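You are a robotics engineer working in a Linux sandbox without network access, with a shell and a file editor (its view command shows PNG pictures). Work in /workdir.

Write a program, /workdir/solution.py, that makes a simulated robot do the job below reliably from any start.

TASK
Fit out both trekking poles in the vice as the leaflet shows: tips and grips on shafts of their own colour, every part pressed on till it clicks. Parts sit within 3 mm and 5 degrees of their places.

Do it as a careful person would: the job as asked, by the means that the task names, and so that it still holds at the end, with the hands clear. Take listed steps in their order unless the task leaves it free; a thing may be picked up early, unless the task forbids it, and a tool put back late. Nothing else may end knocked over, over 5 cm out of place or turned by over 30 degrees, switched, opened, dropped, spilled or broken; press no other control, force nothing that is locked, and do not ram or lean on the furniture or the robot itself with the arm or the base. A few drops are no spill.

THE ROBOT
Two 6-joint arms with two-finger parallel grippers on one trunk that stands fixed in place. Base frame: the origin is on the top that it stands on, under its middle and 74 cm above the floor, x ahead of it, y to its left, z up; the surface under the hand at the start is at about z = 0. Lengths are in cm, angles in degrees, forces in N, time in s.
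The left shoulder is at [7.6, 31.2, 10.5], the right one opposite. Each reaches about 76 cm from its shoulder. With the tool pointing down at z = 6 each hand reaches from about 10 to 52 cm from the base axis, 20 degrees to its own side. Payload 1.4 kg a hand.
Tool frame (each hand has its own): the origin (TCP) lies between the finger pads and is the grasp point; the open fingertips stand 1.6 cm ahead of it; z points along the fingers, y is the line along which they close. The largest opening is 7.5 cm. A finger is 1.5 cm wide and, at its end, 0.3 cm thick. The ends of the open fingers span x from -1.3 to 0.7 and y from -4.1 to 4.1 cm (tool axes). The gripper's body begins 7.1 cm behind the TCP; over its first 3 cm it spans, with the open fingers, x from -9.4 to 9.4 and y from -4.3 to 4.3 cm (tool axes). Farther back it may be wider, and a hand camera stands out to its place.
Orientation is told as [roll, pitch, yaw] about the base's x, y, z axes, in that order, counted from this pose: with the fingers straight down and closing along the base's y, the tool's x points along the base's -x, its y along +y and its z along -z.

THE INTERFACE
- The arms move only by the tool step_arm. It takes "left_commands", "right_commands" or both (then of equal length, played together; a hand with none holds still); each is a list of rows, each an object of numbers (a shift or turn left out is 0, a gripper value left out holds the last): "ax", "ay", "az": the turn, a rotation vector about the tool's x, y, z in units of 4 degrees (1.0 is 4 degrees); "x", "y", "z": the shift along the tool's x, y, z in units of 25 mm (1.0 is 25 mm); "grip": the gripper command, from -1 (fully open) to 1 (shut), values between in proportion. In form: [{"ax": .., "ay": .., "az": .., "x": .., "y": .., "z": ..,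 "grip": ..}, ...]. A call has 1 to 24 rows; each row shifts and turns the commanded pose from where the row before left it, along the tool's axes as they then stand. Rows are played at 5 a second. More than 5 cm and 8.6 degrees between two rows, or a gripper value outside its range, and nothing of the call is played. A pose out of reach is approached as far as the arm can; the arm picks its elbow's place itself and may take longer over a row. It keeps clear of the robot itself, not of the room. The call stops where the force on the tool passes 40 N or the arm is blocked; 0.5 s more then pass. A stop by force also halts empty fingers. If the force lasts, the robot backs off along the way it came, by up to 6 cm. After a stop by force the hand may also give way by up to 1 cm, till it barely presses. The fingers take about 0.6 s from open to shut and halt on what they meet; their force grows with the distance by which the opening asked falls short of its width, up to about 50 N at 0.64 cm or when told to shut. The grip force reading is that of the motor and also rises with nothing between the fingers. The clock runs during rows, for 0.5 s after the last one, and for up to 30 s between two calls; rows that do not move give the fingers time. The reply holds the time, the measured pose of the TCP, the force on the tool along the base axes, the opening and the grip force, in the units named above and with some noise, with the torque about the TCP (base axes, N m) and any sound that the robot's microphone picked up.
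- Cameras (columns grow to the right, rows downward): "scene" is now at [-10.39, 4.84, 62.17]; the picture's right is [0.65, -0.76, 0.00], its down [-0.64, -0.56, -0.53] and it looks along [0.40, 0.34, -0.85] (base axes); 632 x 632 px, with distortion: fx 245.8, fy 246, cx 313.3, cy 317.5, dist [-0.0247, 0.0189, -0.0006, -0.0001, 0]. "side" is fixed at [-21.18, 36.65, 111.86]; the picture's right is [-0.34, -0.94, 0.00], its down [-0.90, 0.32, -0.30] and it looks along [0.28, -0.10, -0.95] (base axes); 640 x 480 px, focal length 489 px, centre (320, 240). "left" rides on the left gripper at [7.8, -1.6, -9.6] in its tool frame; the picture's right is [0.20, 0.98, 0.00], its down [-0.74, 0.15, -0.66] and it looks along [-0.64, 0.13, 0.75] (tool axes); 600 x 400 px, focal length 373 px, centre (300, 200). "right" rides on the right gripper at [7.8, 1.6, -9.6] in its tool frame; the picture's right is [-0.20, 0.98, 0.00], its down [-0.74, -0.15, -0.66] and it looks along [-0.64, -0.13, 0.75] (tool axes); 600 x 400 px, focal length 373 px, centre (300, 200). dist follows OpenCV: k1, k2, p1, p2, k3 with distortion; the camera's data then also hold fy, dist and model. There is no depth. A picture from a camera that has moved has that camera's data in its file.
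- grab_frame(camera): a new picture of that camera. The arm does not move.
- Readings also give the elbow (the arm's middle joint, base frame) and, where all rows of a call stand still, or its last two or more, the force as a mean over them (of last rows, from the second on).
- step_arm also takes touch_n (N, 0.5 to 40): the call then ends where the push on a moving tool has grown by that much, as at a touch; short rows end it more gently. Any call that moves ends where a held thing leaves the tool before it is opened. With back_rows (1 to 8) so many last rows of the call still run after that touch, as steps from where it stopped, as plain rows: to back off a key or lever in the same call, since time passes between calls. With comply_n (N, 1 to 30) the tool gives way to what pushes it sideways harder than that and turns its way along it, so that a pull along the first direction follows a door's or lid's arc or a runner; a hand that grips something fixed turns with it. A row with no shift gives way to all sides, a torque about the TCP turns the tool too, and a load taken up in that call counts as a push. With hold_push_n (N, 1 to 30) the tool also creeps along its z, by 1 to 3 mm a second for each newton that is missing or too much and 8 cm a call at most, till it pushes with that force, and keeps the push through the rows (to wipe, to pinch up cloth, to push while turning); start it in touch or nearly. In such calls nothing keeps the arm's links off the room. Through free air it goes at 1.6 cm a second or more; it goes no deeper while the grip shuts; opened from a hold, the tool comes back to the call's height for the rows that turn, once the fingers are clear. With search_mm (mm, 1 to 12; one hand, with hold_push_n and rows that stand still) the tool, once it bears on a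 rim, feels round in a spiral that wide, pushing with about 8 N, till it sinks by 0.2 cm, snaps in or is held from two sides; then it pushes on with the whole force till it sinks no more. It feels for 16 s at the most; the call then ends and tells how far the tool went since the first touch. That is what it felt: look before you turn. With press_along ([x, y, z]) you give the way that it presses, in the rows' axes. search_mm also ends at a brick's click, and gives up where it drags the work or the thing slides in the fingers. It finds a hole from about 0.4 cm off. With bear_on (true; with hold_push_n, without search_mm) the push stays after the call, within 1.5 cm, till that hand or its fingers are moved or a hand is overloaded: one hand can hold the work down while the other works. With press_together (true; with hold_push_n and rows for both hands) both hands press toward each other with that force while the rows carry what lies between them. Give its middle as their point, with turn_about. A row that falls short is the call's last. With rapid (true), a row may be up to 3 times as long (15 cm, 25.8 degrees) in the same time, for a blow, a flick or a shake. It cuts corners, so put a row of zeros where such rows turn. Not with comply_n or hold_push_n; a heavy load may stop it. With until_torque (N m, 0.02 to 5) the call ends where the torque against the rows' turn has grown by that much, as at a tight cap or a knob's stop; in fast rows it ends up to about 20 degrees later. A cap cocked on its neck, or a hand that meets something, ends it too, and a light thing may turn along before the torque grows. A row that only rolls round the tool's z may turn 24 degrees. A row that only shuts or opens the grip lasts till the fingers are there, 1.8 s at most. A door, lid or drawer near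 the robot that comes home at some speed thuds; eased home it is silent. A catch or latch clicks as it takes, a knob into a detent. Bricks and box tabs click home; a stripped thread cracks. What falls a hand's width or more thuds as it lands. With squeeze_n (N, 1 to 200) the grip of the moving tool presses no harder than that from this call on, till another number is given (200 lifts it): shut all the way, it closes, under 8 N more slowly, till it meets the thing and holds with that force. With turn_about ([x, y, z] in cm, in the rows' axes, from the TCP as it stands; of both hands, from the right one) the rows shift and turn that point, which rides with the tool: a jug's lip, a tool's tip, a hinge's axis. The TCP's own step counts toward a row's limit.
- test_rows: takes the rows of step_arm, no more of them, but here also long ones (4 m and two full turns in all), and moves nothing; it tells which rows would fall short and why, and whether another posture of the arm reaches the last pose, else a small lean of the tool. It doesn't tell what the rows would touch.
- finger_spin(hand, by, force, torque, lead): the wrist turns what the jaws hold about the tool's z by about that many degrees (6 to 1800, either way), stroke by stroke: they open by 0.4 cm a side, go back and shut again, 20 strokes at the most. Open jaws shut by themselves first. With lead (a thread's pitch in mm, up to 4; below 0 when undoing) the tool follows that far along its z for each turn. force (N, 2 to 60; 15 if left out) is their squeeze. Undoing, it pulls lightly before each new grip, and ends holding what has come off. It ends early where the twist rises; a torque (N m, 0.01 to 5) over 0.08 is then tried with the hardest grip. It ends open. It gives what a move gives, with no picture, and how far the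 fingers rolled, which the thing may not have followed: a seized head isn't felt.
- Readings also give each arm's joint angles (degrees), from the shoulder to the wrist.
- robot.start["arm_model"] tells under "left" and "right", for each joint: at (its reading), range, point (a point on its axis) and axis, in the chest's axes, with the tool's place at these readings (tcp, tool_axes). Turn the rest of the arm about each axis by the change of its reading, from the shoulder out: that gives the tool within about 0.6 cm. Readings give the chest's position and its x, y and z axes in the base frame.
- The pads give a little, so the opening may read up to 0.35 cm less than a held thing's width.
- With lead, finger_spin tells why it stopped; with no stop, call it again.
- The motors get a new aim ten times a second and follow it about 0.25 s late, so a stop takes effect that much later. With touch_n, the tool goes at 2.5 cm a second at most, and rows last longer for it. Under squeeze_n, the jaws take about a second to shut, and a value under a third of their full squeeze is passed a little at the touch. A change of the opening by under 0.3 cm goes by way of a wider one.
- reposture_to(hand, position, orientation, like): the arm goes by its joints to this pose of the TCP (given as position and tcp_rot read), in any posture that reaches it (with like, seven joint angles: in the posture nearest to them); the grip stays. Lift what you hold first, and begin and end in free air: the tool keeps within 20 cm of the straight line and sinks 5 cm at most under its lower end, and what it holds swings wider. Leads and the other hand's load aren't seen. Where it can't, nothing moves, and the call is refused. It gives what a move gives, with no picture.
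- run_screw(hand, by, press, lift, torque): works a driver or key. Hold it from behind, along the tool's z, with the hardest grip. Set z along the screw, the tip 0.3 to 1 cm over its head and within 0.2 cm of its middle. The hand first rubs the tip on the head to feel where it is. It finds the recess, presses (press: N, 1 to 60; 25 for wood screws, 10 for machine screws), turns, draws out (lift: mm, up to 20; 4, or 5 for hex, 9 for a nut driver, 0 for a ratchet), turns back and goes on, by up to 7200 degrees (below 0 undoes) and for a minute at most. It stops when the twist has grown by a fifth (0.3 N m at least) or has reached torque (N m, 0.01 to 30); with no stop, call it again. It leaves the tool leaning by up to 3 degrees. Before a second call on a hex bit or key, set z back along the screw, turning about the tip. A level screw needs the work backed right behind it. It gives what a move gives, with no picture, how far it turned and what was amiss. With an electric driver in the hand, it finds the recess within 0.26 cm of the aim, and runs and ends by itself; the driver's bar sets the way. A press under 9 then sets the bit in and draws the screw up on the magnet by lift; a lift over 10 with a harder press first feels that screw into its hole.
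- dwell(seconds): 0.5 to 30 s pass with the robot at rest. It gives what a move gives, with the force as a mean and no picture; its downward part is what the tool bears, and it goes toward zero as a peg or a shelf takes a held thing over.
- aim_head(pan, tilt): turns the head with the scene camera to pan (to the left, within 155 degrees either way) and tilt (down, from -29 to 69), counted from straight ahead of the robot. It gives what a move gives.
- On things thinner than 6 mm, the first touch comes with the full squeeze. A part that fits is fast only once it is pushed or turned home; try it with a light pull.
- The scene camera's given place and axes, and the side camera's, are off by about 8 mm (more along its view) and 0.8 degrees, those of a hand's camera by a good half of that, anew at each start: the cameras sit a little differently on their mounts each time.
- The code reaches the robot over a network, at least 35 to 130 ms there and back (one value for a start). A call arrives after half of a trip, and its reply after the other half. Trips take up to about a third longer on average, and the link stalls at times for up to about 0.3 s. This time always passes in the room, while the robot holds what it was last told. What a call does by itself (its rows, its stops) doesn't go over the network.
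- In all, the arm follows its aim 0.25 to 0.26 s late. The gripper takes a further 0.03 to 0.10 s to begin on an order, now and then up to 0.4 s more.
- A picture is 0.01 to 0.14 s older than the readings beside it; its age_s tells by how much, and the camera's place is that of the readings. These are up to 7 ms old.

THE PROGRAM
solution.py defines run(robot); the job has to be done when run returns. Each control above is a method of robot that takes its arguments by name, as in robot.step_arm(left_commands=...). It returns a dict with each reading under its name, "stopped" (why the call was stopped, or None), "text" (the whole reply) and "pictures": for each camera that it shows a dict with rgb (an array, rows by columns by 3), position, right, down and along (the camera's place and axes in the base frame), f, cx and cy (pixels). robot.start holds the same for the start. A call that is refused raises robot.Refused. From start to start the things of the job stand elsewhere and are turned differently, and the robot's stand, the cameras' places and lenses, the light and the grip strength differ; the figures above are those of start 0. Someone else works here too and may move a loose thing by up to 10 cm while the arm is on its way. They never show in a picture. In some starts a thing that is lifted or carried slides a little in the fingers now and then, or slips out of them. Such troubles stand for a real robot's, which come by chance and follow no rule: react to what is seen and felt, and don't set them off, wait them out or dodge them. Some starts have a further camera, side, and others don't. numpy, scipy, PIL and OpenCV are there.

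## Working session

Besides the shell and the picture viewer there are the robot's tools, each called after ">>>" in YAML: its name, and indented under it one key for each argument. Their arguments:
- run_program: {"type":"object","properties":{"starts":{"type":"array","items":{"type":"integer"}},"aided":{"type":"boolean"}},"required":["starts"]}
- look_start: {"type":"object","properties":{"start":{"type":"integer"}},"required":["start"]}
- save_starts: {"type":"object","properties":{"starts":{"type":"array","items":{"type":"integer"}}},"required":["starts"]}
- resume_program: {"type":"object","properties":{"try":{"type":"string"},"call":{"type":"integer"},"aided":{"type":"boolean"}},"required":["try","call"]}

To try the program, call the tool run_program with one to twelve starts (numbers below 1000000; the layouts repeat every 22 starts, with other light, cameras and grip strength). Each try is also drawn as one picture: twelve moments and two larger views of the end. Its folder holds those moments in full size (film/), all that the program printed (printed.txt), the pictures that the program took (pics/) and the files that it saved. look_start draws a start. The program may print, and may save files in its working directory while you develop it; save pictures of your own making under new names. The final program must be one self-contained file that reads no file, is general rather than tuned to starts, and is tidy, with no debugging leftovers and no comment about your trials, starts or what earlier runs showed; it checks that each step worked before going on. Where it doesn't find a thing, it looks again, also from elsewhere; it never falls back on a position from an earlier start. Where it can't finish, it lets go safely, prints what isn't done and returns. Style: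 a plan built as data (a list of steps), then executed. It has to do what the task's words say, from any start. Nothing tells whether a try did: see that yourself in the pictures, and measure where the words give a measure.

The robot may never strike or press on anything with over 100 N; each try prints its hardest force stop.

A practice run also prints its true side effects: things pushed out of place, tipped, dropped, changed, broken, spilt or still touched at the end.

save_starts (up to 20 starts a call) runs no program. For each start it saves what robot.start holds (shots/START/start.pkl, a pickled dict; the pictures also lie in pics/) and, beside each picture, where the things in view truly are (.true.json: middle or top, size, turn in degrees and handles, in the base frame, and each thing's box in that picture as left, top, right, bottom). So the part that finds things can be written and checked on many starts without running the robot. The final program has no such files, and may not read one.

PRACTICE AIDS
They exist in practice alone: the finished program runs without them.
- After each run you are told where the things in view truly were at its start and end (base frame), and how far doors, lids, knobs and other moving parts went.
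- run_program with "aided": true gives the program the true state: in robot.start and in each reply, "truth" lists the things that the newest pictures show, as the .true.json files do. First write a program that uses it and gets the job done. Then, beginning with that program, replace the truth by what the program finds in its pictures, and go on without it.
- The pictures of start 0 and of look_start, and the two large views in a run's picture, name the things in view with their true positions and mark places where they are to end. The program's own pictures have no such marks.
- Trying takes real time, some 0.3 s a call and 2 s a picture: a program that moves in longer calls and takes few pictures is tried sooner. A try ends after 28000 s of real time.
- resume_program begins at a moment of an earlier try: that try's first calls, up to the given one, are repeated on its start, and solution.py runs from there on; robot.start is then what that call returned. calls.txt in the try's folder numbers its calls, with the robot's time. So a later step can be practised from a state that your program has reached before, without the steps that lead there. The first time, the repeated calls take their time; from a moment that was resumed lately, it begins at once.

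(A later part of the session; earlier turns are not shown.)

```bash
cd /workdir && ls -la . src dev && wc -l src/*.py dev/*.py
```

```text
.:
total 88
drwxr-xr-x  8 agent agent  4096 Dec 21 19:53 .
drwxr-xr-x 22 root  root   4096 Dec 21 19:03 ..
drwxr-xr-x  2 agent agent  4096 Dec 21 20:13 dev
drwxr-xr-x  2 agent agent  4096 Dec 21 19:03 pics
drwxr-xr-x 18 agent agent  4096 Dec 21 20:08 runs
drwxr-xr-x 42 agent agent  4096 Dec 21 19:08 shots
-rw-r--r--  1 agent agent 55188 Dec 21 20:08 solution.py
drwxr-xr-x  2 agent agent  4096 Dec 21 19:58 src
drwxr-xr-x  3 agent agent  4096 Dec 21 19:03 start0

dev:
total 220408
drwxr-xr-x 2 agent agent      4096 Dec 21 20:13 .
drwxr-xr-x 8 agent agent      4096 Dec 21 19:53 ..
-rw-r--r-- 1 agent agent      3898 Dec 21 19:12 base.py
-rw-r--r-- 1 agent agent      4198 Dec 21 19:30 bundle.py
-rw-r--r-- 1 agent agent 111226308 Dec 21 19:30 cal0.pkl
-rw-r--r-- 1 agent agent 111227531 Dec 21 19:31 cal1.pkl
-rw-r--r-- 1 agent agent      3656 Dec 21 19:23 calfinger.py
-rw-r--r-- 1 agent agent      5342 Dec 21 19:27 calworld.py
-rw-r--r-- 1 agent agent      3912 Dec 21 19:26 coarse.py
-rw-r--r-- 1 agent agent       902 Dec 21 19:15 crop.py
-rw-r--r-- 1 agent agent      4410 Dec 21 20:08 dbg.py
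-rw-r--r-- 1 agent agent      1506 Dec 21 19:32 errfit.py
-rw-r--r-- 1 agent agent       547 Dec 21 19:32 errs.py
-rw-r--r-- 1 agent agent      4310 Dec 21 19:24 finger.pkl
-rw-r--r-- 1 agent agent       679 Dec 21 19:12 kin_check.py
-rw-r--r-- 1 agent agent      9344 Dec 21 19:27 layouts.pkl
-rw-r--r-- 1 agent agent       307 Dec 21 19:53 ld.py
-rw-r--r-- 1 agent agent      1136 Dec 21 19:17 look0.py
-rw-r--r-- 1 agent agent   2088818 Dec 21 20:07 m0.png
-rw-r--r-- 1 agent agent    964379 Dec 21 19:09 m1.png
-rw-r--r-- 1 agent agent       828 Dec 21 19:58 ov.py
-rw-r--r-- 1 agent agent      2507 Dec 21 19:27 shapes0.py
-rw-r--r-- 1 agent agent       743 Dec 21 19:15 sheet.py
-rw-r--r-- 1 agent agent       398 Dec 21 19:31 show.py
-rw-r--r-- 1 agent agent      1984 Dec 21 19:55 t_belief.py
-rw-r--r-- 1 agent agent       915 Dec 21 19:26 t_coarse.py
-rw-r--r-- 1 agent agent       796 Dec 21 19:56 t_crop.py
-rw-r--r-- 1 agent agent       662 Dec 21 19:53 t_find.py
-rw-r--r-- 1 agent agent       880 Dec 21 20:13 t_self.py
-rw-r--r-- 1 agent agent       737 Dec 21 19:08 tab.py
-rw-r--r-- 1 agent agent      1986 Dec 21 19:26 tones.py
-rw-r--r-- 1 agent agent      1607 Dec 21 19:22 tri.py
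-rw-r--r-- 1 agent agent     12254 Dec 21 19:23 vis.py
-rw-r--r-- 1 agent agent      1273 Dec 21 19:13 x1.py
-rw-r--r-- 1 agent agent      2242 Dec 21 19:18 x2.py
-rw-r--r-- 1 agent agent       611 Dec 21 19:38 x3.py
-rw-r--r-- 1 agent agent      1000 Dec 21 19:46 x4.py
-rw-r--r-- 1 agent agent      3219 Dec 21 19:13 xlib.py
-rw-r--r-- 1 agent agent      2009 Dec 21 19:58 y1.py
-rw-r--r-- 1 agent agent       502 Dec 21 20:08 y2.py

src:
total 68
drwxr-xr-x 2 agent agent  4096 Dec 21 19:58 .
drwxr-xr-x 8 agent agent  4096 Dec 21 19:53 ..
-rw-r--r-- 1 agent agent  5763 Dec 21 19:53 p1_geometry.py
-rw-r--r-- 1 agent agent  6330 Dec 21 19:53 p2_solids.py
-rw-r--r-- 1 agent agent  3890 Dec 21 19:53 p3_bench.py
-rw-r--r-- 1 agent agent 10595 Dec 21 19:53 p4_pictures.py
-rw-r--r-- 1 agent agent  7455 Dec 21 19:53 p5_belief.py
-rw-r--r-- 1 agent agent  6870 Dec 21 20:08 p6_arm.py
-rw-r--r-- 1 agent agent  9373 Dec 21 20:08 p7_job.py
   153 src/p1_geometry.py
   115 src/p2_solids.py
    76 src/p3_bench.py
   190 src/p4_pictures.py
   147 src/p5_belief.py
   139 src/p6_arm.py
   184 src/p7_job.py
    84 dev/base.py
    65 dev/bundle.py
    68 dev/calfinger.py
    95 dev/calworld.py
    72 dev/coarse.py
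    21 dev/crop.py
    73 dev/dbg.py
    27 dev/errfit.py
    10 dev/errs.py
    12 dev/kin_check.py
     5 dev/ld.py
    22 dev/look0.py
    14 dev/ov.py
    33 dev/shapes0.py
    15 dev/sheet.py
     6 dev/show.py
    22 dev/t_belief.py
    16 dev/t_coarse.py
    14 dev/t_crop.py
     9 dev/t_find.py
    18 dev/t_self.py
    12 dev/tab.py
    28 dev/tones.py
    23 dev/tri.py
   256 dev/vis.py
    19 dev/x1.py
    44 dev/x2.py
    14 dev/x3.py
    20 dev/x4.py
    61 dev/xlib.py
    37 dev/y1.py
    15 dev/y2.py
  2234 total
```

```bash
cd /workdir && cat src/p1_geometry.py src/p2_solids.py src/p3_bench.py
```

```text
"""Fits out the two trekking poles in the vice.

The arm next to the vice does the whole job. Its readings are too coarse for a press fit, so each
picture of its hand camera is matched against a solid model of the bench. A Kalman filter keeps what
the pictures tell: the arm's errors, where the vice and the boards stand, and how a part sits in the
fingers. Lengths are in cm and angles in degrees; rotation vectors are in radians.
"""
import itertools
import math
from dataclasses import dataclass

import cv2
import numpy as np
from scipy.spatial import ConvexHull
from scipy.spatial.transform import Rotation


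class Trouble(Exception):
    """A step has not worked."""


# ---------------------------------------------------------------- poses, as 4 x 4 matrices

DOWN = np.diag([-1.0, 1.0, -1.0, 1.0])
UP = np.array([0.0, 0.0, 1.0])


def shift(x=0.0, y=0.0, z=0.0):
    T = np.eye(4)
    T[:3, 3] = x, y, z
    return T


def turn(axis, angle):
    i, j = {'x': (1, 2), 'y': (2, 0), 'z': (0, 1)}[axis]
    T = np.eye(4)
    T[i, i] = T[j, j] = math.cos(math.radians(angle))
    T[j, i] = math.sin(math.radians(angle))
    T[i, j] = -T[j, i]
    return T


def standing(x, y, yaw):
    return shift(x, y) @ turn('z', yaw)


def pointing(position, yaw, lean):
    """A tool pose with the fingers down, their tips leaning out toward yaw."""
    return shift(*position) @ turn('z', yaw) @ turn('y', -lean) @ DOWN


def inverse(T):
    U = np.eye(4)
    U[:3, :3] = T[:3, :3].T
    U[:3, 3] = -T[:3, 3] @ T[:3, :3]
    return U


def nudge(T, step):
    """T, shifted by step[:3] and turned about its own origin by step[3:]."""
    U = np.eye(4)
    U[:3, :3] = cv2.Rodrigues(np.array(step[3:], float))[0] @ T[:3, :3]
    U[:3, 3] = T[:3, 3] + step[:3]
    return U


def between(A, B):
    """The step that nudges A onto B."""
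    return np.r_[B[:3, 3] - A[:3, 3], Rotation.from_matrix(B[:3, :3] @ A[:3, :3].T).as_rotvec()]


def apart(A, B):
    """The distance and the angle between two poses."""
    step = between(A, B)
    return np.linalg.norm(step[:3]), math.degrees(np.linalg.norm(step[3:]))


def moved(T, points):
    return np.asarray(points, float) @ T[:3, :3].T + T[:3, 3]


def unit(v):
    return v / (np.linalg.norm(v, axis=-1, keepdims=True) + 1e-12)


def bearing(v):
    return math.degrees(math.atan2(v[1], v[0]))


def grid(*axes):
    return np.array(list(itertools.product(*axes)), float)


def spread(x, y, z, roll, pitch, yaw):
    """Standard deviations of a pose."""
    return np.r_[x, y, z, np.radians([roll, pitch, yaw])]


# ---------------------------------------------------------------- the arm's joints

class Linkage:
    """The nominal kinematics of one arm."""

    LIMITS = np.array([[-148, 173], [-88, 118], [2, 175], [-88, 88], [2, 178], [-118, 118]], float)
    HOME = np.array([0, 25, 72.5, 82.5, 90, 0], float)
    SHOULDER, UPPER, FORE, DROP, HAND = (2.0, 0, 10.5), 26.4, (24.5, 0, 6.0), 7.4, (4.4, 0, 16.63)

    def __init__(self, side):
        self.sign = 1 if side == 'left' else -1
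        self.base = np.array([6.0, 30.0 * self.sign, 0.0])

    def links(self, q):
        """The frames of the column, the upper arm, the forearm, the wrist and the tool."""
        column = shift(*self.base) @ turn('z', -self.sign * q[0])
        upper = column @ shift(*self.SHOULDER) @ turn('y', q[1])
        fore = upper @ shift(z=self.UPPER) @ turn('y', q[2] - 90)
        wrist = fore @ shift(*self.FORE) @ turn('y', q[3] - 90)
        hand = wrist @ shift(z=-self.DROP) @ turn('x', self.sign * (q[4] - 90)) @ turn('z', self.sign * q[5])
        return [column, upper, fore, wrist, hand @ DOWN @ shift(*self.HAND)]

    def joints(self, T):
        """The joint angles for a tool pose, or None where the arm is too short."""
        wrist = moved(T, np.negative(self.HAND)) - self.base
        swing = bearing(wrist)
        M = turn('z', -swing) @ T @ DOWN
        pitch = math.atan2(M[0, 2], M[2, 2])
        out = math.hypot(wrist[0], wrist[1]) - self.SHOULDER[0] + self.DROP * math.sin(pitch)
        high = wrist[2] - self.SHOULDER[2] + self.DROP * math.cos(pitch)
        span = math.hypot(out, high)
        cos = (self.UPPER ** 2 + span ** 2 - np.dot(self.FORE, self.FORE)) / (2 * self.UPPER * span)
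        if abs(cos) > 1:
            return None
        upper = math.atan2(out, high) - math.acos(cos)
        fore = math.atan2(out - self.UPPER * math.sin(upper), high - self.UPPER * math.cos(upper))
        fore += math.atan2(self.FORE[2], self.FORE[0])
        wag = math.asin(np.clip(-M[1, 2], -1, 1))
        return np.degrees([-self.sign * math.radians(swing), upper, fore - upper, pitch + math.pi - fore,
                           math.pi / 2 + self.sign * wag, self.sign * math.atan2(M[1, 0], M[1, 1])])

    def leeway(self, q):
        """How far the joints are from their ends."""
        return -99 if q is None else min((q - self.LIMITS[:, 0]).min(), (self.LIMITS[:, 1] - q).min())

    def bent(self, q, errors):
        """The links of the real arm: its joints are offset (6) and sag (3), its base is tilted (2) and shifted (3)."""
        column, upper, fore, wrist, tool = self.links(q)
        out = lambda T: T[:3, 3] @ column[:3, 0]
        weights = [(0.1, (out(upper) + out(fore)) / 2), (0.1, (out(fore) + out(wrist)) / 2),
                   (0.08, out(wrist @ shift(z=-self.DROP))), (0.07, out(tool @ shift(-4.4, 0, -8.6)))]
        torques = [sum(w * (at - out(joint)) for w, at in weights[i:]) for i, joint in enumerate((upper, fore, wrist))]
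        q = q + errors[:6] + np.r_[0, errors[6:9] * torques, 0, 0]
        stand = shift(*self.base + errors[11:]) @ turn('x', errors[9]) @ turn('y', errors[10]) @ shift(*-self.base)
        return [stand @ link for link in self.links(q)]


# ---------------------------------------------------------------- solids

PAINTS = {'table': (205, 170, 115), 'board': (135, 85, 48), 'vice': (92, 100, 106), 'paper': (215, 208, 190),
          'red': (180, 35, 28), 'blue': (38, 85, 160), 'steel': (190, 180, 160), 'black': (36, 34, 33),
          'grey': (80, 78, 76), 'robot': (62, 57, 52)}
PAINT = {name: i for i, name in enumerate(PAINTS)}
RGB = np.array(list(PAINTS.values()), float)


class Turned:
    """A solid of revolution about z, from knots (radius, height[, paint of the band that follows])."""

    def __init__(self, paint, *knots):
        self.knots = np.array([k[:2] for k in knots], float)
        self.paint = np.array([PAINT[k[2] if len(k) > 2 else paint] for k in knots[:-1]])
        step = np.diff(self.knots, axis=0)
        self.length = np.hypot(*step.T)
        self.normal = np.c_[step[:, 1], -step[:, 0]] / self.length[:, None]
        self.top = self.knots[:, 1].max()
        self.middle = np.array([0, 0, self.top / 2])
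        self.bound = np.hypot(self.knots[:, 0], self.knots[:, 1] - self.top / 2).max()
        rings = np.concatenate([np.linspace(a, b, math.ceil(n / 1.2), endpoint=False)
                                for a, b, n in zip(self.knots, self.knots[1:], self.length)])
        self.cloud = np.array([(r * math.cos(a), r * math.sin(a), z)
                               for r, z in rings for a in np.arange(0, 2 * math.pi, 1 / max(r, 0.7))])

    def hit(self, eye, rays):
        """Distance, paint and normal where rays from the eye first meet the solid."""
        (r0, z0), (dr, dz) = self.knots[:-1].T, np.diff(self.knots, axis=0).T
        flat = np.abs(dz) < 1e-4
        slope = dr / np.where(flat, 1, dz)
        at_eye, rate = r0 + slope * (eye[2] - z0), slope * rays[:, 2:]
        a = (rays[:, :2] ** 2).sum(1)[:, None] - rate ** 2
        b = (rays[:, :2] @ eye[:2])[:, None] - at_eye * rate
        c = eye[:2] @ eye[:2] - at_eye ** 2
        with np.errstate(invalid='ignore', divide='ignore'):
            t = np.where(flat, (z0 - eye[2]) / rays[:, 2:], (-b - np.sign(dz) * np.sqrt(b * b - a * c)) / a)
            r = np.hypot(eye[0] + t * rays[:, :1], eye[1] + t * rays[:, 1:2])
            share = np.where(flat, (r - r0) / dr, (eye[2] + t * rays[:, 2:] - z0) / dz)
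            t = np.where((share >= 0) & (share <= 1) & (t > 0), t, np.inf)
        band, t = t.argmin(1), t.min(1)
        out = unit(eye[:2] + np.where(np.isfinite(t), t, 0)[:, None] * rays[:, :2])
        return t, self.paint[band], np.c_[out * self.normal[band, :1], self.normal[band, 1]]

    def edges(self, eye, gap):
        """Points and tangents of the outline, the creases and the borders of paints, as the eye sees them."""
        away, facing = math.hypot(eye[0], eye[1]) + 1e-9, math.atan2(eye[1], eye[0])
        with np.errstate(invalid='ignore', divide='ignore'):
            cos = (self.normal * (self.knots[:-1] - [0, eye[2]])).sum(1) / (self.normal[:, 0] * away)
        found = []
        for i in np.flatnonzero(np.abs(cos) < 1):
            n = max(1, round(self.length[i] / gap))
            found += [(i + (k + 0.5) / n, facing + sign * math.acos(cos[i]), 1) for k in range(n) for sign in (-1, 1)]
        for i in range(1, len(self.knots) - 1):
            (r, z), below, above = self.knots[i], self.normal[i - 1], self.normal[i]
            n = max(8, round(2 * math.pi * r / gap))
            angles = 2 * math.pi * (np.arange(n) + 0.5) / n
            view = np.c_[away * np.cos(angles) - r, np.full(n, eye[2] - z)]
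            lower, upper = view @ below > 0, view @ above > 0
            seen = (lower != upper) & (below[0] * above[1] > below[1] * above[0])
            if self.paint[i] != self.paint[i - 1] or below @ above < 0.3:
                seen |= lower & upper
            found += [(i, facing + angle, 0) for angle in angles[seen]]
        place, angle, upright = np.array(found).T
        i = place.astype(int)
        step = self.knots[i + 1] - self.knots[i]
        r, z = (self.knots[i] + (place - i)[:, None] * step).T
        c, s = np.cos(angle), np.sin(angle)
        along = np.where(upright[:, None], np.c_[step[:, 0] * c, step[:, 0] * s, step[:, 1]], np.c_[-s, c, 0 * c])
        return np.c_[r * c, r * s, z], unit(along)


class Block:
    """A convex solid, from its corners."""

    def __init__(self, paint, corners):
        self.corners, self.paint = np.array(corners, float), PAINT[paint]
        hull = ConvexHull(self.corners)
        self.planes = hull.equations
        low, high = self.corners.min(0), self.corners.max(0)
        self.middle = (low + high) / 2
        self.bound = np.linalg.norm(self.corners - self.middle, axis=1).max()
        self.ridges = [(*self.corners[np.delete(hull.simplices[f], j)], f, g)
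                       for f, near in enumerate(hull.neighbors) for j, g in enumerate(near)
                       if f < g and self.planes[f, :3] @ self.planes[g, :3] < 0.99999]
        cloud = grid(*(np.linspace(a, b, math.ceil((b - a) / 2) + 1) for a, b in zip(low, high)))
        self.cloud = cloud[(self.gap(cloud) < 0.3) & (self.gap(cloud + 2 * UP) > 0.3)]

    def gap(self, points):
        """How far points lie outside, at least."""
        return (points @ self.planes[:, :3].T + self.planes[:, 3]).max(1)

    def hit(self, eye, rays):
        rate = rays @ self.planes[:, :3].T
        t = -(self.planes[:, :3] @ eye + self.planes[:, 3]) / np.where(rate == 0, 1e-12, rate)
        enter = np.where(rate < 0, t, -np.inf)
        near, far = enter.max(1), np.where(rate >= 0, t, np.inf).min(1)
        return (np.where((near < far) & (near > 0), near, np.inf), np.full(len(rays), self.paint),
                self.planes[enter.argmax(1), :3])

    def edges(self, eye, gap):
        front = self.planes[:, :3] @ eye + self.planes[:, 3] > 0
        points, along = [], []
        for a, b, f, g in self.ridges:
            if front[f] != front[g] or (front[f] and self.planes[f, :3] @ self.planes[g, :3] < 0.3):
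                n = max(1, round(np.linalg.norm(b - a) / gap / 2))
                points.append(a + np.outer((np.arange(n) + 0.5) / n, b - a))
                along.append(np.tile(unit(b - a), (n, 1)))
        return np.concatenate(points), np.concatenate(along)


def box(paint, xs, ys, zs):
    return Block(paint, grid(xs, ys, zs))


# ---------------------------------------------------------------- what stands on the bench

@dataclass
class Thing:
    shape: object
    frame: str
    at: np.ndarray


COLOURS = ('red', 'blue')
VICE_TOP, STUB_TOP, BOARD_TOP = 3.2, 7.5, 1.0
STUBS = {('red', 'thin'): 13.5, ('red', 'thick'): 4.5, ('blue', 'thin'): -4.5, ('blue', 'thick'): -13.5}
PEGS = {'tip': (-1, -3), 'basket': (4.5, 3), 'foot': (-2, 3), 'grip': (5.5, -3), 'cap': (-6.8, -0.5)}


def part_shapes(colour):
    return {
        'tip': Turned(colour, (0, 0), (1.13, 0), (1.13, 1.11), (0.8, 1.11), (0.8, 2.74), (0.52, 4.67),
                      (0.49, 6.59), (0.22, 6.59, 'grey'), (0.22, 7.16, 'grey'), (0, 7.16)),
        'basket': Turned('black', (0.78, 0), (1.25, 0), (2.5, 0.8), (2.5, 1.2), (1.25, 1.0), (1.25, 1.6),
                         (0.78, 1.6), (0.78, 0)),
        'foot': Turned('grey', (0, 0), (0.93, 0), (1.1, 2.19), (1.27, 2.39), (1.27, 3.32), (1.09, 3.61), (0, 3.61)),
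        'grip': Turned(colour, (0, 0), (1.7, 0), (1.81, 0.19), (1.81, 0.64), (1.46, 1.8), (1.5, 3.41), (1.59, 5.93),
                       (1.54, 7.49), (1.4, 9.44), (1.65, 10.99), (0.79, 10.99), (0.79, 11.78), (0.65, 11.9), (0, 11.9)),
        'cap': Turned('black', (0, 0), (1.65, 0), (1.77, 0.26), (1.77, 1.15), (1.58, 1.56), (1.02, 1.86), (0, 2.01))}


def stub_shape(colour, r):
    return Turned(colour, (0, 0), (r + 0.4, 0), (r + 0.4, 0.2), (r, 0.2), (r, 2.57, 'steel'), (r, 4.16, 'steel'),
                  (r - 0.13, 4.31, 'steel'), (0, 4.31))


def peg_place(colour, kind):
    x, y = PEGS[kind]
    return shift(x, y if colour == 'red' else -y, BOARD_TOP)


def bench():
    """All things by name, each in the frame that carries it."""
    leaflet = [(x, y, z) for x, z in ((-9.65, 0), (5, 26.5), (9.65, 0)) for y in (-21, 21)]
    things = {'vice': Thing(box('vice', (-2.37, 2.37), (-17.95, 17.95), (0, VICE_TOP)), 'vice', shift()),
              'leaflet': Thing(Block('paper', leaflet), 'leaflet', shift()),
              'head post': Thing(Turned('robot', (0, 0), (5.5, 0), (5.5, 3), (2.2, 4), (2.2, 45), (0, 45)), 'base', shift())}
    for (colour, size), y in STUBS.items():
        things[f'{colour} {size} stub'] = Thing(stub_shape(colour, 0.59 if size == 'thin' else 0.89), 'vice', shift(0, y, VICE_TOP))
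    for colour in COLOURS:
        things[f'{colour} board'] = Thing(box('board', (-9.44, 9.44), (-6.42, 6.42), (0, BOARD_TOP)), colour, shift())
        for kind, shape in part_shapes(colour).items():
            things[f'{colour} {kind}'] = Thing(shape, colour, peg_place(colour, kind))
    return things


class Body:
    """The solids of one arm."""

    # sections of a finger: z, front x, back x, inner y, outer y
    FINGER = [(1.58, 0.69, -0.53, 0, 0.28), (-1.03, 0.67, -2.76, 0.065, 0.755), (-4.35, 0.7, -5.84, 0.305, 2.11),
              (-6.2, 0.9, -8.7, 0.4, 2.3)]

    def __init__(self, sign):
        self.fingers = []
        for way in (1, -1):
            rings = [[(x, way * y, s[0]) for x in s[1:3] for y in s[3:]] for s in self.FINGER]
            self.fingers += [(Block('robot', a + b), way) for a, b in zip(rings, rings[1:])]
        self.rail = box('robot', (-9.4, 0.95), (-4.3, 4.3), (-10, -6.2))
        stalk = np.r_[grid((-1.5,), (-0.5, 0.5), (-14, -13)), grid((8,), (-0.5, 0.5), (-11, -10)) - (0, 1.7 * sign, 0)]
        self.hand = [self.rail, box('robot', (-7.4, -1.4), (-3, 3), (-20, -10)), Block('robot', stalk),
                     box('robot', (6.9, 10.1), (-1.4 - 1.75 * sign, 1.4 - 1.75 * sign), (-12.1, -8.9))]
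        self.column = Turned('robot', (0, 0), (4, 0), (4, 13), (0, 14))
        self.upper = box('robot', (-3.3, 3.3), (-3.6, 3.6), (-3.3, 29.7))
        self.fore = box('robot', (-3.3, 27.5), (-3.3, 3.3), (1.5, 9))

    def finger_solids(self, tool, opening):
        return [(block, tool @ shift(y=way * opening / 2)) for block, way in self.fingers]
```

```bash
cd /workdir && cat src/p4_pictures.py src/p5_belief.py
```

```text
# ---------------------------------------------------------------- pictures

TONE = np.array([[0.3, 0.3, 0.3], [0.71, 0.0, -0.71], [0.41, -0.82, 0.41]], np.float32)


def tone(rgb):
    """Log brightness and two log colour ratios; differences of these do not depend on the light."""
    return np.log(np.asarray(rgb, np.float32) + 14) @ TONE.T


def sample(image, uv):
    where = (uv - 0.5).astype(np.float32).reshape(len(uv), -1, 2)
    return cv2.remap(image, where, None, cv2.INTER_LINEAR, borderMode=cv2.BORDER_REPLICATE).reshape(*uv.shape[:-1], -1)


def likeness(step, want):
    """1 where a step of tone is the one wanted, 0 where there is none or another."""
    size = (want * want).sum(-1)
    gain = (step * want).sum(-1) / size
    across = np.maximum((step * step).sum(-1) - gain * gain * size, 0) / (size * np.maximum(gain, 0.6) ** 2 + 0.02)
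    return np.clip(gain / 0.6, 0, 1) * np.clip(1 - 1.6 * across, 0, 1)


def keep(table, rows):
    return {key: column[rows] for key, column in table.items()}


def cast(solids, eye, rays):
    """What rays meet among solids [(shape, pose)] and the table: distance, index, paint and shaded colour."""
    depth = np.where(rays[:, 2] < -1e-3, -eye[2] / np.minimum(rays[:, 2], -1e-3), 1e4)
    who, paint, rise = np.full(len(rays), -1), np.zeros(len(rays), int), np.ones(len(rays))
    for index, (shape, T) in enumerate(solids):
        to = moved(T, shape.middle) - eye
        near = np.flatnonzero(to @ to - (rays @ to) ** 2 < shape.bound ** 2)
        if len(near):
            t, paints, normals = shape.hit(moved(inverse(T), eye), rays[near] @ T[:3, :3])
            first = t < depth[near]
            near = near[first]
            depth[near], who[near], paint[near], rise[near] = t[first], index, paints[first], normals[first] @ T[2, :3]
    return depth, who, paint, RGB[paint] * (0.75 + 0.25 * rise[:, None])


class Picture:
    """A picture with its lens. Poses of cameras have x to the right, y down and z along the view."""

    def __init__(self, shot):
        self.rgb = cv2.GaussianBlur(shot['rgb'].astype(np.float32), (0, 0), 0.6)
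        self.tones, self.blurred = tone(self.rgb), {}
        self.size = np.array(self.rgb.shape[1::-1])
        self.focal, self.centre = np.array([shot['f'], shot.get('fy', shot['f'])]), np.array([shot['cx'], shot['cy']])
        self.distortion = shot.get('dist', np.zeros(5))
        self.given = shift(*shot['position'])
        u, _, vt = np.linalg.svd(np.c_[shot['right'], shot['down'], shot['along']])
        self.given[:3, :3] = u @ vt

    def project(self, camera, points):
        """The pixels of points; those behind the camera fall far outside."""
        X = moved(inverse(camera), points)
        x, y = np.moveaxis(X[..., :2] / np.maximum(X[..., 2:], 1e-3), -1, 0)
        k1, k2, p1, p2, k3 = self.distortion
        r2 = np.minimum(x * x + y * y, 4)
        gain = 1 + r2 * (k1 + r2 * (k2 + r2 * k3))
        x, y = x * gain + 2 * p1 * x * y + p2 * (r2 + 2 * x * x), y * gain + p1 * (r2 + 2 * y * y) + 2 * p2 * x * y
        return np.stack([x, y], -1) * self.focal + self.centre

    def shows(self, uv, border=3):
        return ((uv > border) & (uv < self.size - border)).all(-1)

    def rays(self, camera, uv):
        return unit(np.c_[(uv - self.centre) / self.focal, np.ones(len(uv))]) @ camera[:3, :3].T

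    def flow(self, camera, points):
        """How the pixels of points move as these shift and turn about the camera."""
        X = moved(inverse(camera), points)
        J = np.zeros((len(points), 2, 3))
        J[:, 0, 0] = J[:, 1, 1] = 1
        J[:, :, 2] = -X[:, :2] / X[:, 2:]
        J = J * (self.focal / X[:, 2:])[..., None] @ camera[:3, :3].T
        return np.concatenate([J, np.cross((points - camera[:3, 3])[:, None], J)], -1)

    def outline(self, camera, solids, wanted, spacing=4.0):
        """The edges of the wanted solids that should show, each with its step of tone."""
        eye, found = camera[:3, 3], []
        for index in wanted:
            shape, T = solids[index]
            gap = spacing * max(np.linalg.norm(moved(T, shape.middle) - eye), 8) / self.focal[0]
            points, along = shape.edges(moved(inverse(T), eye), gap)
            found.append((np.full(len(points), index), moved(T, points), along @ T[:3, :3].T))
        e = dict(zip(('who', 'point', 'along'), map(np.concatenate, zip(*found))))
        e['uv'] = self.project(camera, e['point'])
        e = keep(e, self.shows(e['uv']))
        e['normal'] = unit(self.project(camera, e['point'] + 0.01 * e['along']) - e['uv'])[:, ::-1] * [1, -1]
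        distance = np.linalg.norm(e['point'] - eye, axis=1)
        seen = cast(solids, eye, unit(e['point'] - eye))[0] > distance - 0.25
        own, colours = np.zeros(len(seen), bool), []
        for side in (-1.3, 1.3):
            depth, who, paint, colour = cast(solids, eye, self.rays(camera, e['uv'] + side * e['normal']))
            mine = who == e['who']
            own |= mine
            seen &= (depth > distance - np.where(mine, 1.2, 0.3)) | (who < 0)
            colours.append(colour)
        e['want'] = tone(colours[1]) - tone(colours[0])
        return keep(e, seen & own & (np.linalg.norm(e['want'], axis=1) > 0.16))

    def agreement(self, edges, uv, blur):
        """How well the edges would match, were they at uv (candidates by edges by 2)."""
        if blur not in self.blurred:
            self.blurred[blur] = cv2.GaussianBlur(self.tones, (0, 0), blur)
        image, off = self.blurred[blur], edges['normal'] * (1.3 * blur + 0.7)
        return likeness(sample(image, uv + off) - sample(image, uv - off), 0.8 * edges['want']).mean(1)

    def locate(self, edges, reach):
        """The offset of each edge along its normal, and how well it matches there."""
        s = np.arange(-2 * reach - 8, 2 * reach + 9) / 2
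        at = edges['uv'][:, None] + s[:, None] * edges['normal'][:, None]
        aside = 0.8 * edges['normal'][:, None, ::-1] * [1, -1]
        rgb = (sample(self.rgb, at + aside) + sample(self.rgb, at - aside)) / 2
        tones, step, s = tone(rgb), rgb[:, 8:] - rgb[:, :-8], s[4:-4]
        slope = ((rgb[:, 5:-3] - rgb[:, 3:-5]) * unit(step)).sum(-1)
        crisp = np.clip(slope / (0.22 * np.linalg.norm(step, axis=-1) + 1), 0, 1)
        match = crisp * likeness(tones[:, 8:] - tones[:, :-8], edges['want'][:, None]) * (np.abs(s) <= reach + 0.5)
        match[:, 1:-1] *= (slope[:, 1:-1] >= slope[:, :-2]) & (slope[:, 1:-1] > slope[:, 2:])
        rows, best = np.arange(len(match)), (match * np.exp(-0.5 * (s / reach) ** 2)).argmax(1).clip(1, len(s) - 2)
        a, b, c = (slope[rows, best + k] for k in (-1, 0, 1))
        return s[best] + np.clip((a - c) / np.minimum(a - 2 * b + c, -1e-6), -1, 1) / 4, match[rows, best]


# ---------------------------------------------------------------- finding things from afar, by their colours

SHADES = {'table': (0, 0, 0), 'board': (-0.62, 0.18, 0.05), 'vice': (-0.5, -0.35, 0.04), 'red': (-0.66, 0.6, 0.44),
          'blue': (-0.58, -0.92, 0.04), 'paper': (0.2, -0.19, 0.03), 'dark': (-1.15, -0.27, 0.05)}
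CELL = 0.5


def shade_maps(tones, table):
    """For each shade a map of where it shows. The shades count from the table's tone, the mode of `table`."""
    wood = table[(table[:, 1] > 0.12) & (table[:, 2] < 0)]
    mode = np.median(wood if len(wood) > 20 else table, 0)
    for _ in range(4):
        near = table[np.linalg.norm((table - mode) * [0.5, 1, 1], axis=1) < 0.09]
        mode = near.mean(0) if len(near) else mode
    off = np.stack([(((tones - mode - np.float32(s)) * np.float32([0.45, 1, 1])) ** 2).sum(-1) for s in SHADES.values()])
    nearest = off.argmin(0)
    return {name: np.float32((nearest == i) & (off[i] < (0.45 if name in COLOURS else 0.17) ** 2))
            for i, name in enumerate(SHADES)}


def stencil(frame, kinds):
    """How a frame with these kinds of parts looks from afar: [(shade, height, points on that level, weight)]."""
    if frame == 'vice':
        along = np.arange(-16, 17, 2)
        return [('vice', 3, grid((-1.8, 1.8), along), 1.5), ('table', 0, grid((7,), along), 0.5),
                ('red', 3.6, grid((0,), (13.5, 4.5)), 0.5), ('blue', 3.6, grid((0,), (-13.5, -4.5)), 0.5)]
    if frame == 'leaflet':
        across = np.arange(-20, 21, 2.5)
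        return ([('paper', z, grid((-9.6 + 0.55 * z,), across), 0.4) for z in (1, 4, 8, 13, 19, 25)]
                + [('table', z, grid((-9.6 + 0.55 * z,), (-22.5, 22.5)), 0.2) for z in (1, 4, 8)]
                + [('table', 0, grid((-11,), across), 1.0)])
    rim = np.r_[grid((-8.7, 8.7), np.arange(-5.7, 6, 1.9)), grid(np.arange(-7, 8, 2), (-5.7, 5.7))]
    marks = {'tip': [(frame, 2.5)], 'basket': [('dark', 2)], 'foot': [], 'cap': [('dark', 2)],
             'grip': [(frame, z) for z in (3, 6, 9, 12)]}
    return ([('board', 1, rim, 2.0), ('board', 1, grid((-4.5, 1.5), (-4, 0, 4)), 0.5), ('table', 0.5, rim * (1.22, 1.32), 1.5)]
            + [(shade, z, peg_place(frame, kind)[None, :2, 3], 0.25) for kind in kinds for shade, z in marks[kind]])


def find(picture, camera, layers, area, yaws):
    """Where in the area (x0, x1, y0, y1) a stencil fits best: x, y, yaw and a score from 0 to 1."""
    pad = math.ceil(max(np.hypot(*points.T).max() for _, _, points, _ in layers) / CELL) + 1
    xs, ys = (np.arange(round(a / CELL) - pad, round(b / CELL) + pad) * CELL for a, b in (area[:2], area[2:]))
    plane = np.stack(np.meshgrid(xs, ys, [0.0], indexing='ij'), -1)[:, :, 0]
    top = picture.project(camera, grid(np.arange(0, 36, 1.5), np.arange(-70, 70, 1.5), (0,)))
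    top = top[picture.shows(top)]
    if len(top) < 20:
        return 0, 0, 0, 0
    shades = shade_maps(picture.tones, sample(picture.tones, top[:, None])[:, 0])
    levels = []
    for shade, z, _, _ in layers:
        uv = np.float32(picture.project(camera, plane + z * UP).clip(-9, 999) - 0.5)
        levels.append(cv2.GaussianBlur(cv2.remap(shades[shade], uv, None, cv2.INTER_LINEAR, borderValue=0.3), (0, 0), 0.9))
    n, m, best = len(xs) - 2 * pad, len(ys) - 2 * pad, (-np.inf,)
    for yaw in yaws:
        score = 0
        for level, (_, _, points, weight) in zip(levels, layers):
            cells = np.rint(points @ turn('z', yaw)[:2, :2].T / CELL).astype(int) + pad
            score = score + weight * np.log(0.2 + 0.8 * sum(level[i:i + n, j:j + m] for i, j in cells) / len(cells))
        i, j = np.unravel_index(score.argmax(), score.shape)
        best = max(best, (score[i, j], xs[i + pad], ys[j + pad], yaw))
    return (*best[1:], math.exp(best[0] / sum(layer[3] for layer in layers)))


# ---------------------------------------------------------------- what is known, and how well

class Belief:
    """A Kalman filter over the arm's errors and the poses of the frames that carry things."""

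    ARM = slice(0, 14)
    SLOTS = {name: slice(14 + 6 * i, 20 + 6 * i)
             for i, name in enumerate(('tool', 'camera', 'vice', 'red', 'blue', 'leaflet', 'part'))}
    # The tool strays this much from the arm's model, and strays anew as the joints travel.
    STRAY = spread(0.06, 0.06, 0.06, 0.2, 0.2, 0.2)

    def __init__(self, linkage, reading, mount):
        self.linkage, self.body, self.things = linkage, Body(linkage.sign), bench()
        self.q, self.opening = linkage.joints(reading), 7.5
        self.random = np.random.default_rng(0)
        self.x, self.P, self.rests = np.zeros(56), np.zeros((56, 56)), {}
        self.x[:11] = 0, 0.4, 0, 2, 0, 0, 0.05, 0.05, 0.7, 0, -1
        self.loosen(self.ARM, [0.4, 0.6, 0.6, 2.3, 1.4, 2.8, 0.1, 0.1, 0.6, 0.5, 0.6, 0.7, 0.7, 0.5])
        # The readings are trimmed to be about right at the arm's home, which ties the shift to the other errors.
        home = lambda errors: linkage.bent(linkage.HOME, errors)[-1][:3, 3]
        tie = np.eye(56)
        tie[11:14, :11] = np.transpose([home(np.zeros(14)) - home(step) for step in np.eye(14)[:11]])
        self.x, self.P = tie @ self.x, tie @ self.P @ tie.T
        self.loosen(self.SLOTS['tool'], self.STRAY)
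        self.attach('camera', 'tool', mount, spread(0.45, 0.35, 0.5, 0.4, 0.4, 0.4))

    def loosen(self, slot, deviations):
        self.P[slot, slot] += np.diag(np.square(deviations))

    def attach(self, name, parent, rest, deviations):
        """Start a frame afresh, at a pose in its parent."""
        slot = self.SLOTS[name]
        self.rests[name] = parent, rest
        self.x[slot] = self.P[slot] = self.P[:, slot] = 0
        self.loosen(slot, deviations)

    def travel(self, reading, opening):
        """Follow the arm to a new reading."""
        q = self.linkage.joints(reading)
        slot, kept = self.SLOTS['tool'], 0.95 * math.exp(-np.abs(q - self.q).max() / 25)
        self.q, self.opening = q, opening
        self.x[slot] *= kept
        self.P[slot] *= kept
        self.P[:, slot] *= kept
        self.loosen(slot, self.STRAY * math.sqrt(1 - kept ** 2))

    def links(self, q, x):
        links = self.linkage.bent(q, x[self.ARM])
        return links[:-1] + [nudge(links[-1], x[self.SLOTS['tool']])]

    def frames(self, q=None, x=None):
        """The true pose of each frame, with the joints reading q."""
        q, x = self.q if q is None else q, self.x if x is None else x
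        frames = dict(zip(('column', 'upper', 'fore', 'wrist', 'tool'), self.links(q, x)), base=shift())
        for name, slot in self.SLOTS.items():
            if name in self.rests:
                parent, rest = self.rests[name]
                frames[name] = frames[parent] @ nudge(rest, x[slot])
        return frames

    def pose(self, name):
        """The true pose of a thing or a frame."""
        thing = self.things.get(name)
        return self.frames()[thing.frame] @ thing.at if thing else self.frames()[name]

    def joints_for(self, tool):
        """What the joints read when the tool is truly there; None if it cannot get there."""
        reading = tool
        for _ in range(4):
            q = self.linkage.joints(reading)
            if q is None:
                return None
            reading = nudge(reading, between(self.links(q, self.x)[-1], tool))
        q = self.linkage.joints(reading)
        return q if self.linkage.leeway(q) > 0.5 else None

    def solids(self, frames):
        """Everything that the hand camera may see, by name."""
        solids = {name: (thing.shape, frames[thing.frame] @ thing.at)
                  for name, thing in self.things.items() if thing.frame in frames}
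        solids.update(enumerate(self.body.finger_solids(frames['tool'], self.opening)))
        solids.update(rail=(self.body.rail, frames['tool']), column=(self.body.column, frames['column']))
        return solids

    def edges(self, picture, frame):
        """The edges that a frame should show, and how their pixels move with the state."""
        frames = self.frames()
        solids = self.solids(frames)
        names = [0, 1, 3, 4] if frame == 'tool' else [n for n, thing in self.things.items() if thing.frame == frame]
        e = picture.outline(frames['camera'], list(solids.values()), [list(solids).index(n) for n in names])
        e['name'] = np.array(list(solids), object)[e['who']]
        e['flow'] = picture.flow(frames['camera'], e['point'])
        return e

    def sway(self, frame):
        """How a frame shifts and turns about the camera with each number of the state."""
        def seen(x):
            frames = self.frames(x=x)
            return inverse(frames['camera']) @ frames[frame]
        camera, back = self.pose('camera'), inverse(seen(self.x))
        steps = [camera @ seen(self.x + 1e-4 * step) @ back for step in np.eye(len(self.x))]
        return np.transpose([between(camera, step) for step in steps]) / 1e-4

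    def search(self, picture, e, sway, trust):
        """Move the state to where the edges fit best, by sampling what is uncertain about them."""
        values, vectors = np.linalg.eigh(self.P)
        root = vectors * np.sqrt(np.maximum(values, 0)) * trust
        e = keep(e, self.random.permutation(len(e['uv']))[:200])
        _, sizes, ways = np.linalg.svd(e['flow'].reshape(-1, 6) @ sway @ root, full_matrices=False)
        sizes = sizes[:6] / math.sqrt(len(e['uv']))
        if sizes[0] < 2.5:
            return
        root = root @ ways[:6].T
        pixels = e['flow'].reshape(-1, 6) @ sway @ root
        mean, cov, count = np.zeros(6), np.eye(6), int(np.clip(np.prod(1 + sizes / 4) * 12, 500, 20000))
        for blur in (5, 4, 3, 2.5, 1.5):
            tries = self.random.multivariate_normal(mean, cov, count)
            score = picture.agreement(e, e['uv'] + (tries @ pixels.T).reshape(count, -1, 2), blur)
            best = tries[np.argsort(0.004 * (tries ** 2).sum(1) - score)[:30]]
            mean, cov, count = best.mean(0), np.cov(best.T) * 1.6, max(500, count // 4)
        self.x = self.x + root @ best[:10].mean(0)

    def fit(self, picture, frame, least=0.5):
        """Learn from the edges of a frame. Returns the share that matches, by thing; nothing if they do not fit."""
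        before, sway = self.x, self.sway(frame)
        for stage, reach in enumerate((None, None, 6, 4, 3, 2)):
            e = self.edges(picture, frame)
            if len(e['uv']) < 25:
                break
            if reach is None:
                self.search(picture, e, sway, 0.3 ** stage)
                continue
            offset, match = picture.locate(e, reach)
            J = np.einsum('ni,nij->nj', e['normal'], e['flow']) @ sway
            weight = match / (1 + (2 * offset / reach) ** 2) ** 2 / 4
            told = J.T @ (J * weight[:, None])
            P = self.P @ np.linalg.inv(np.eye(len(told)) + told @ self.P)
            self.x = before + P @ (J.T @ (weight * offset) + told @ (self.x - before))
        else:
            good = (match > 0.3) & (np.abs(offset) < 1.8)
            if good.mean() >= least:
                self.P = (P + P.T) / 2
                return {name: good[e['name'] == name].mean() for name in set(e['name'])}
        self.x = before
        return {}
```

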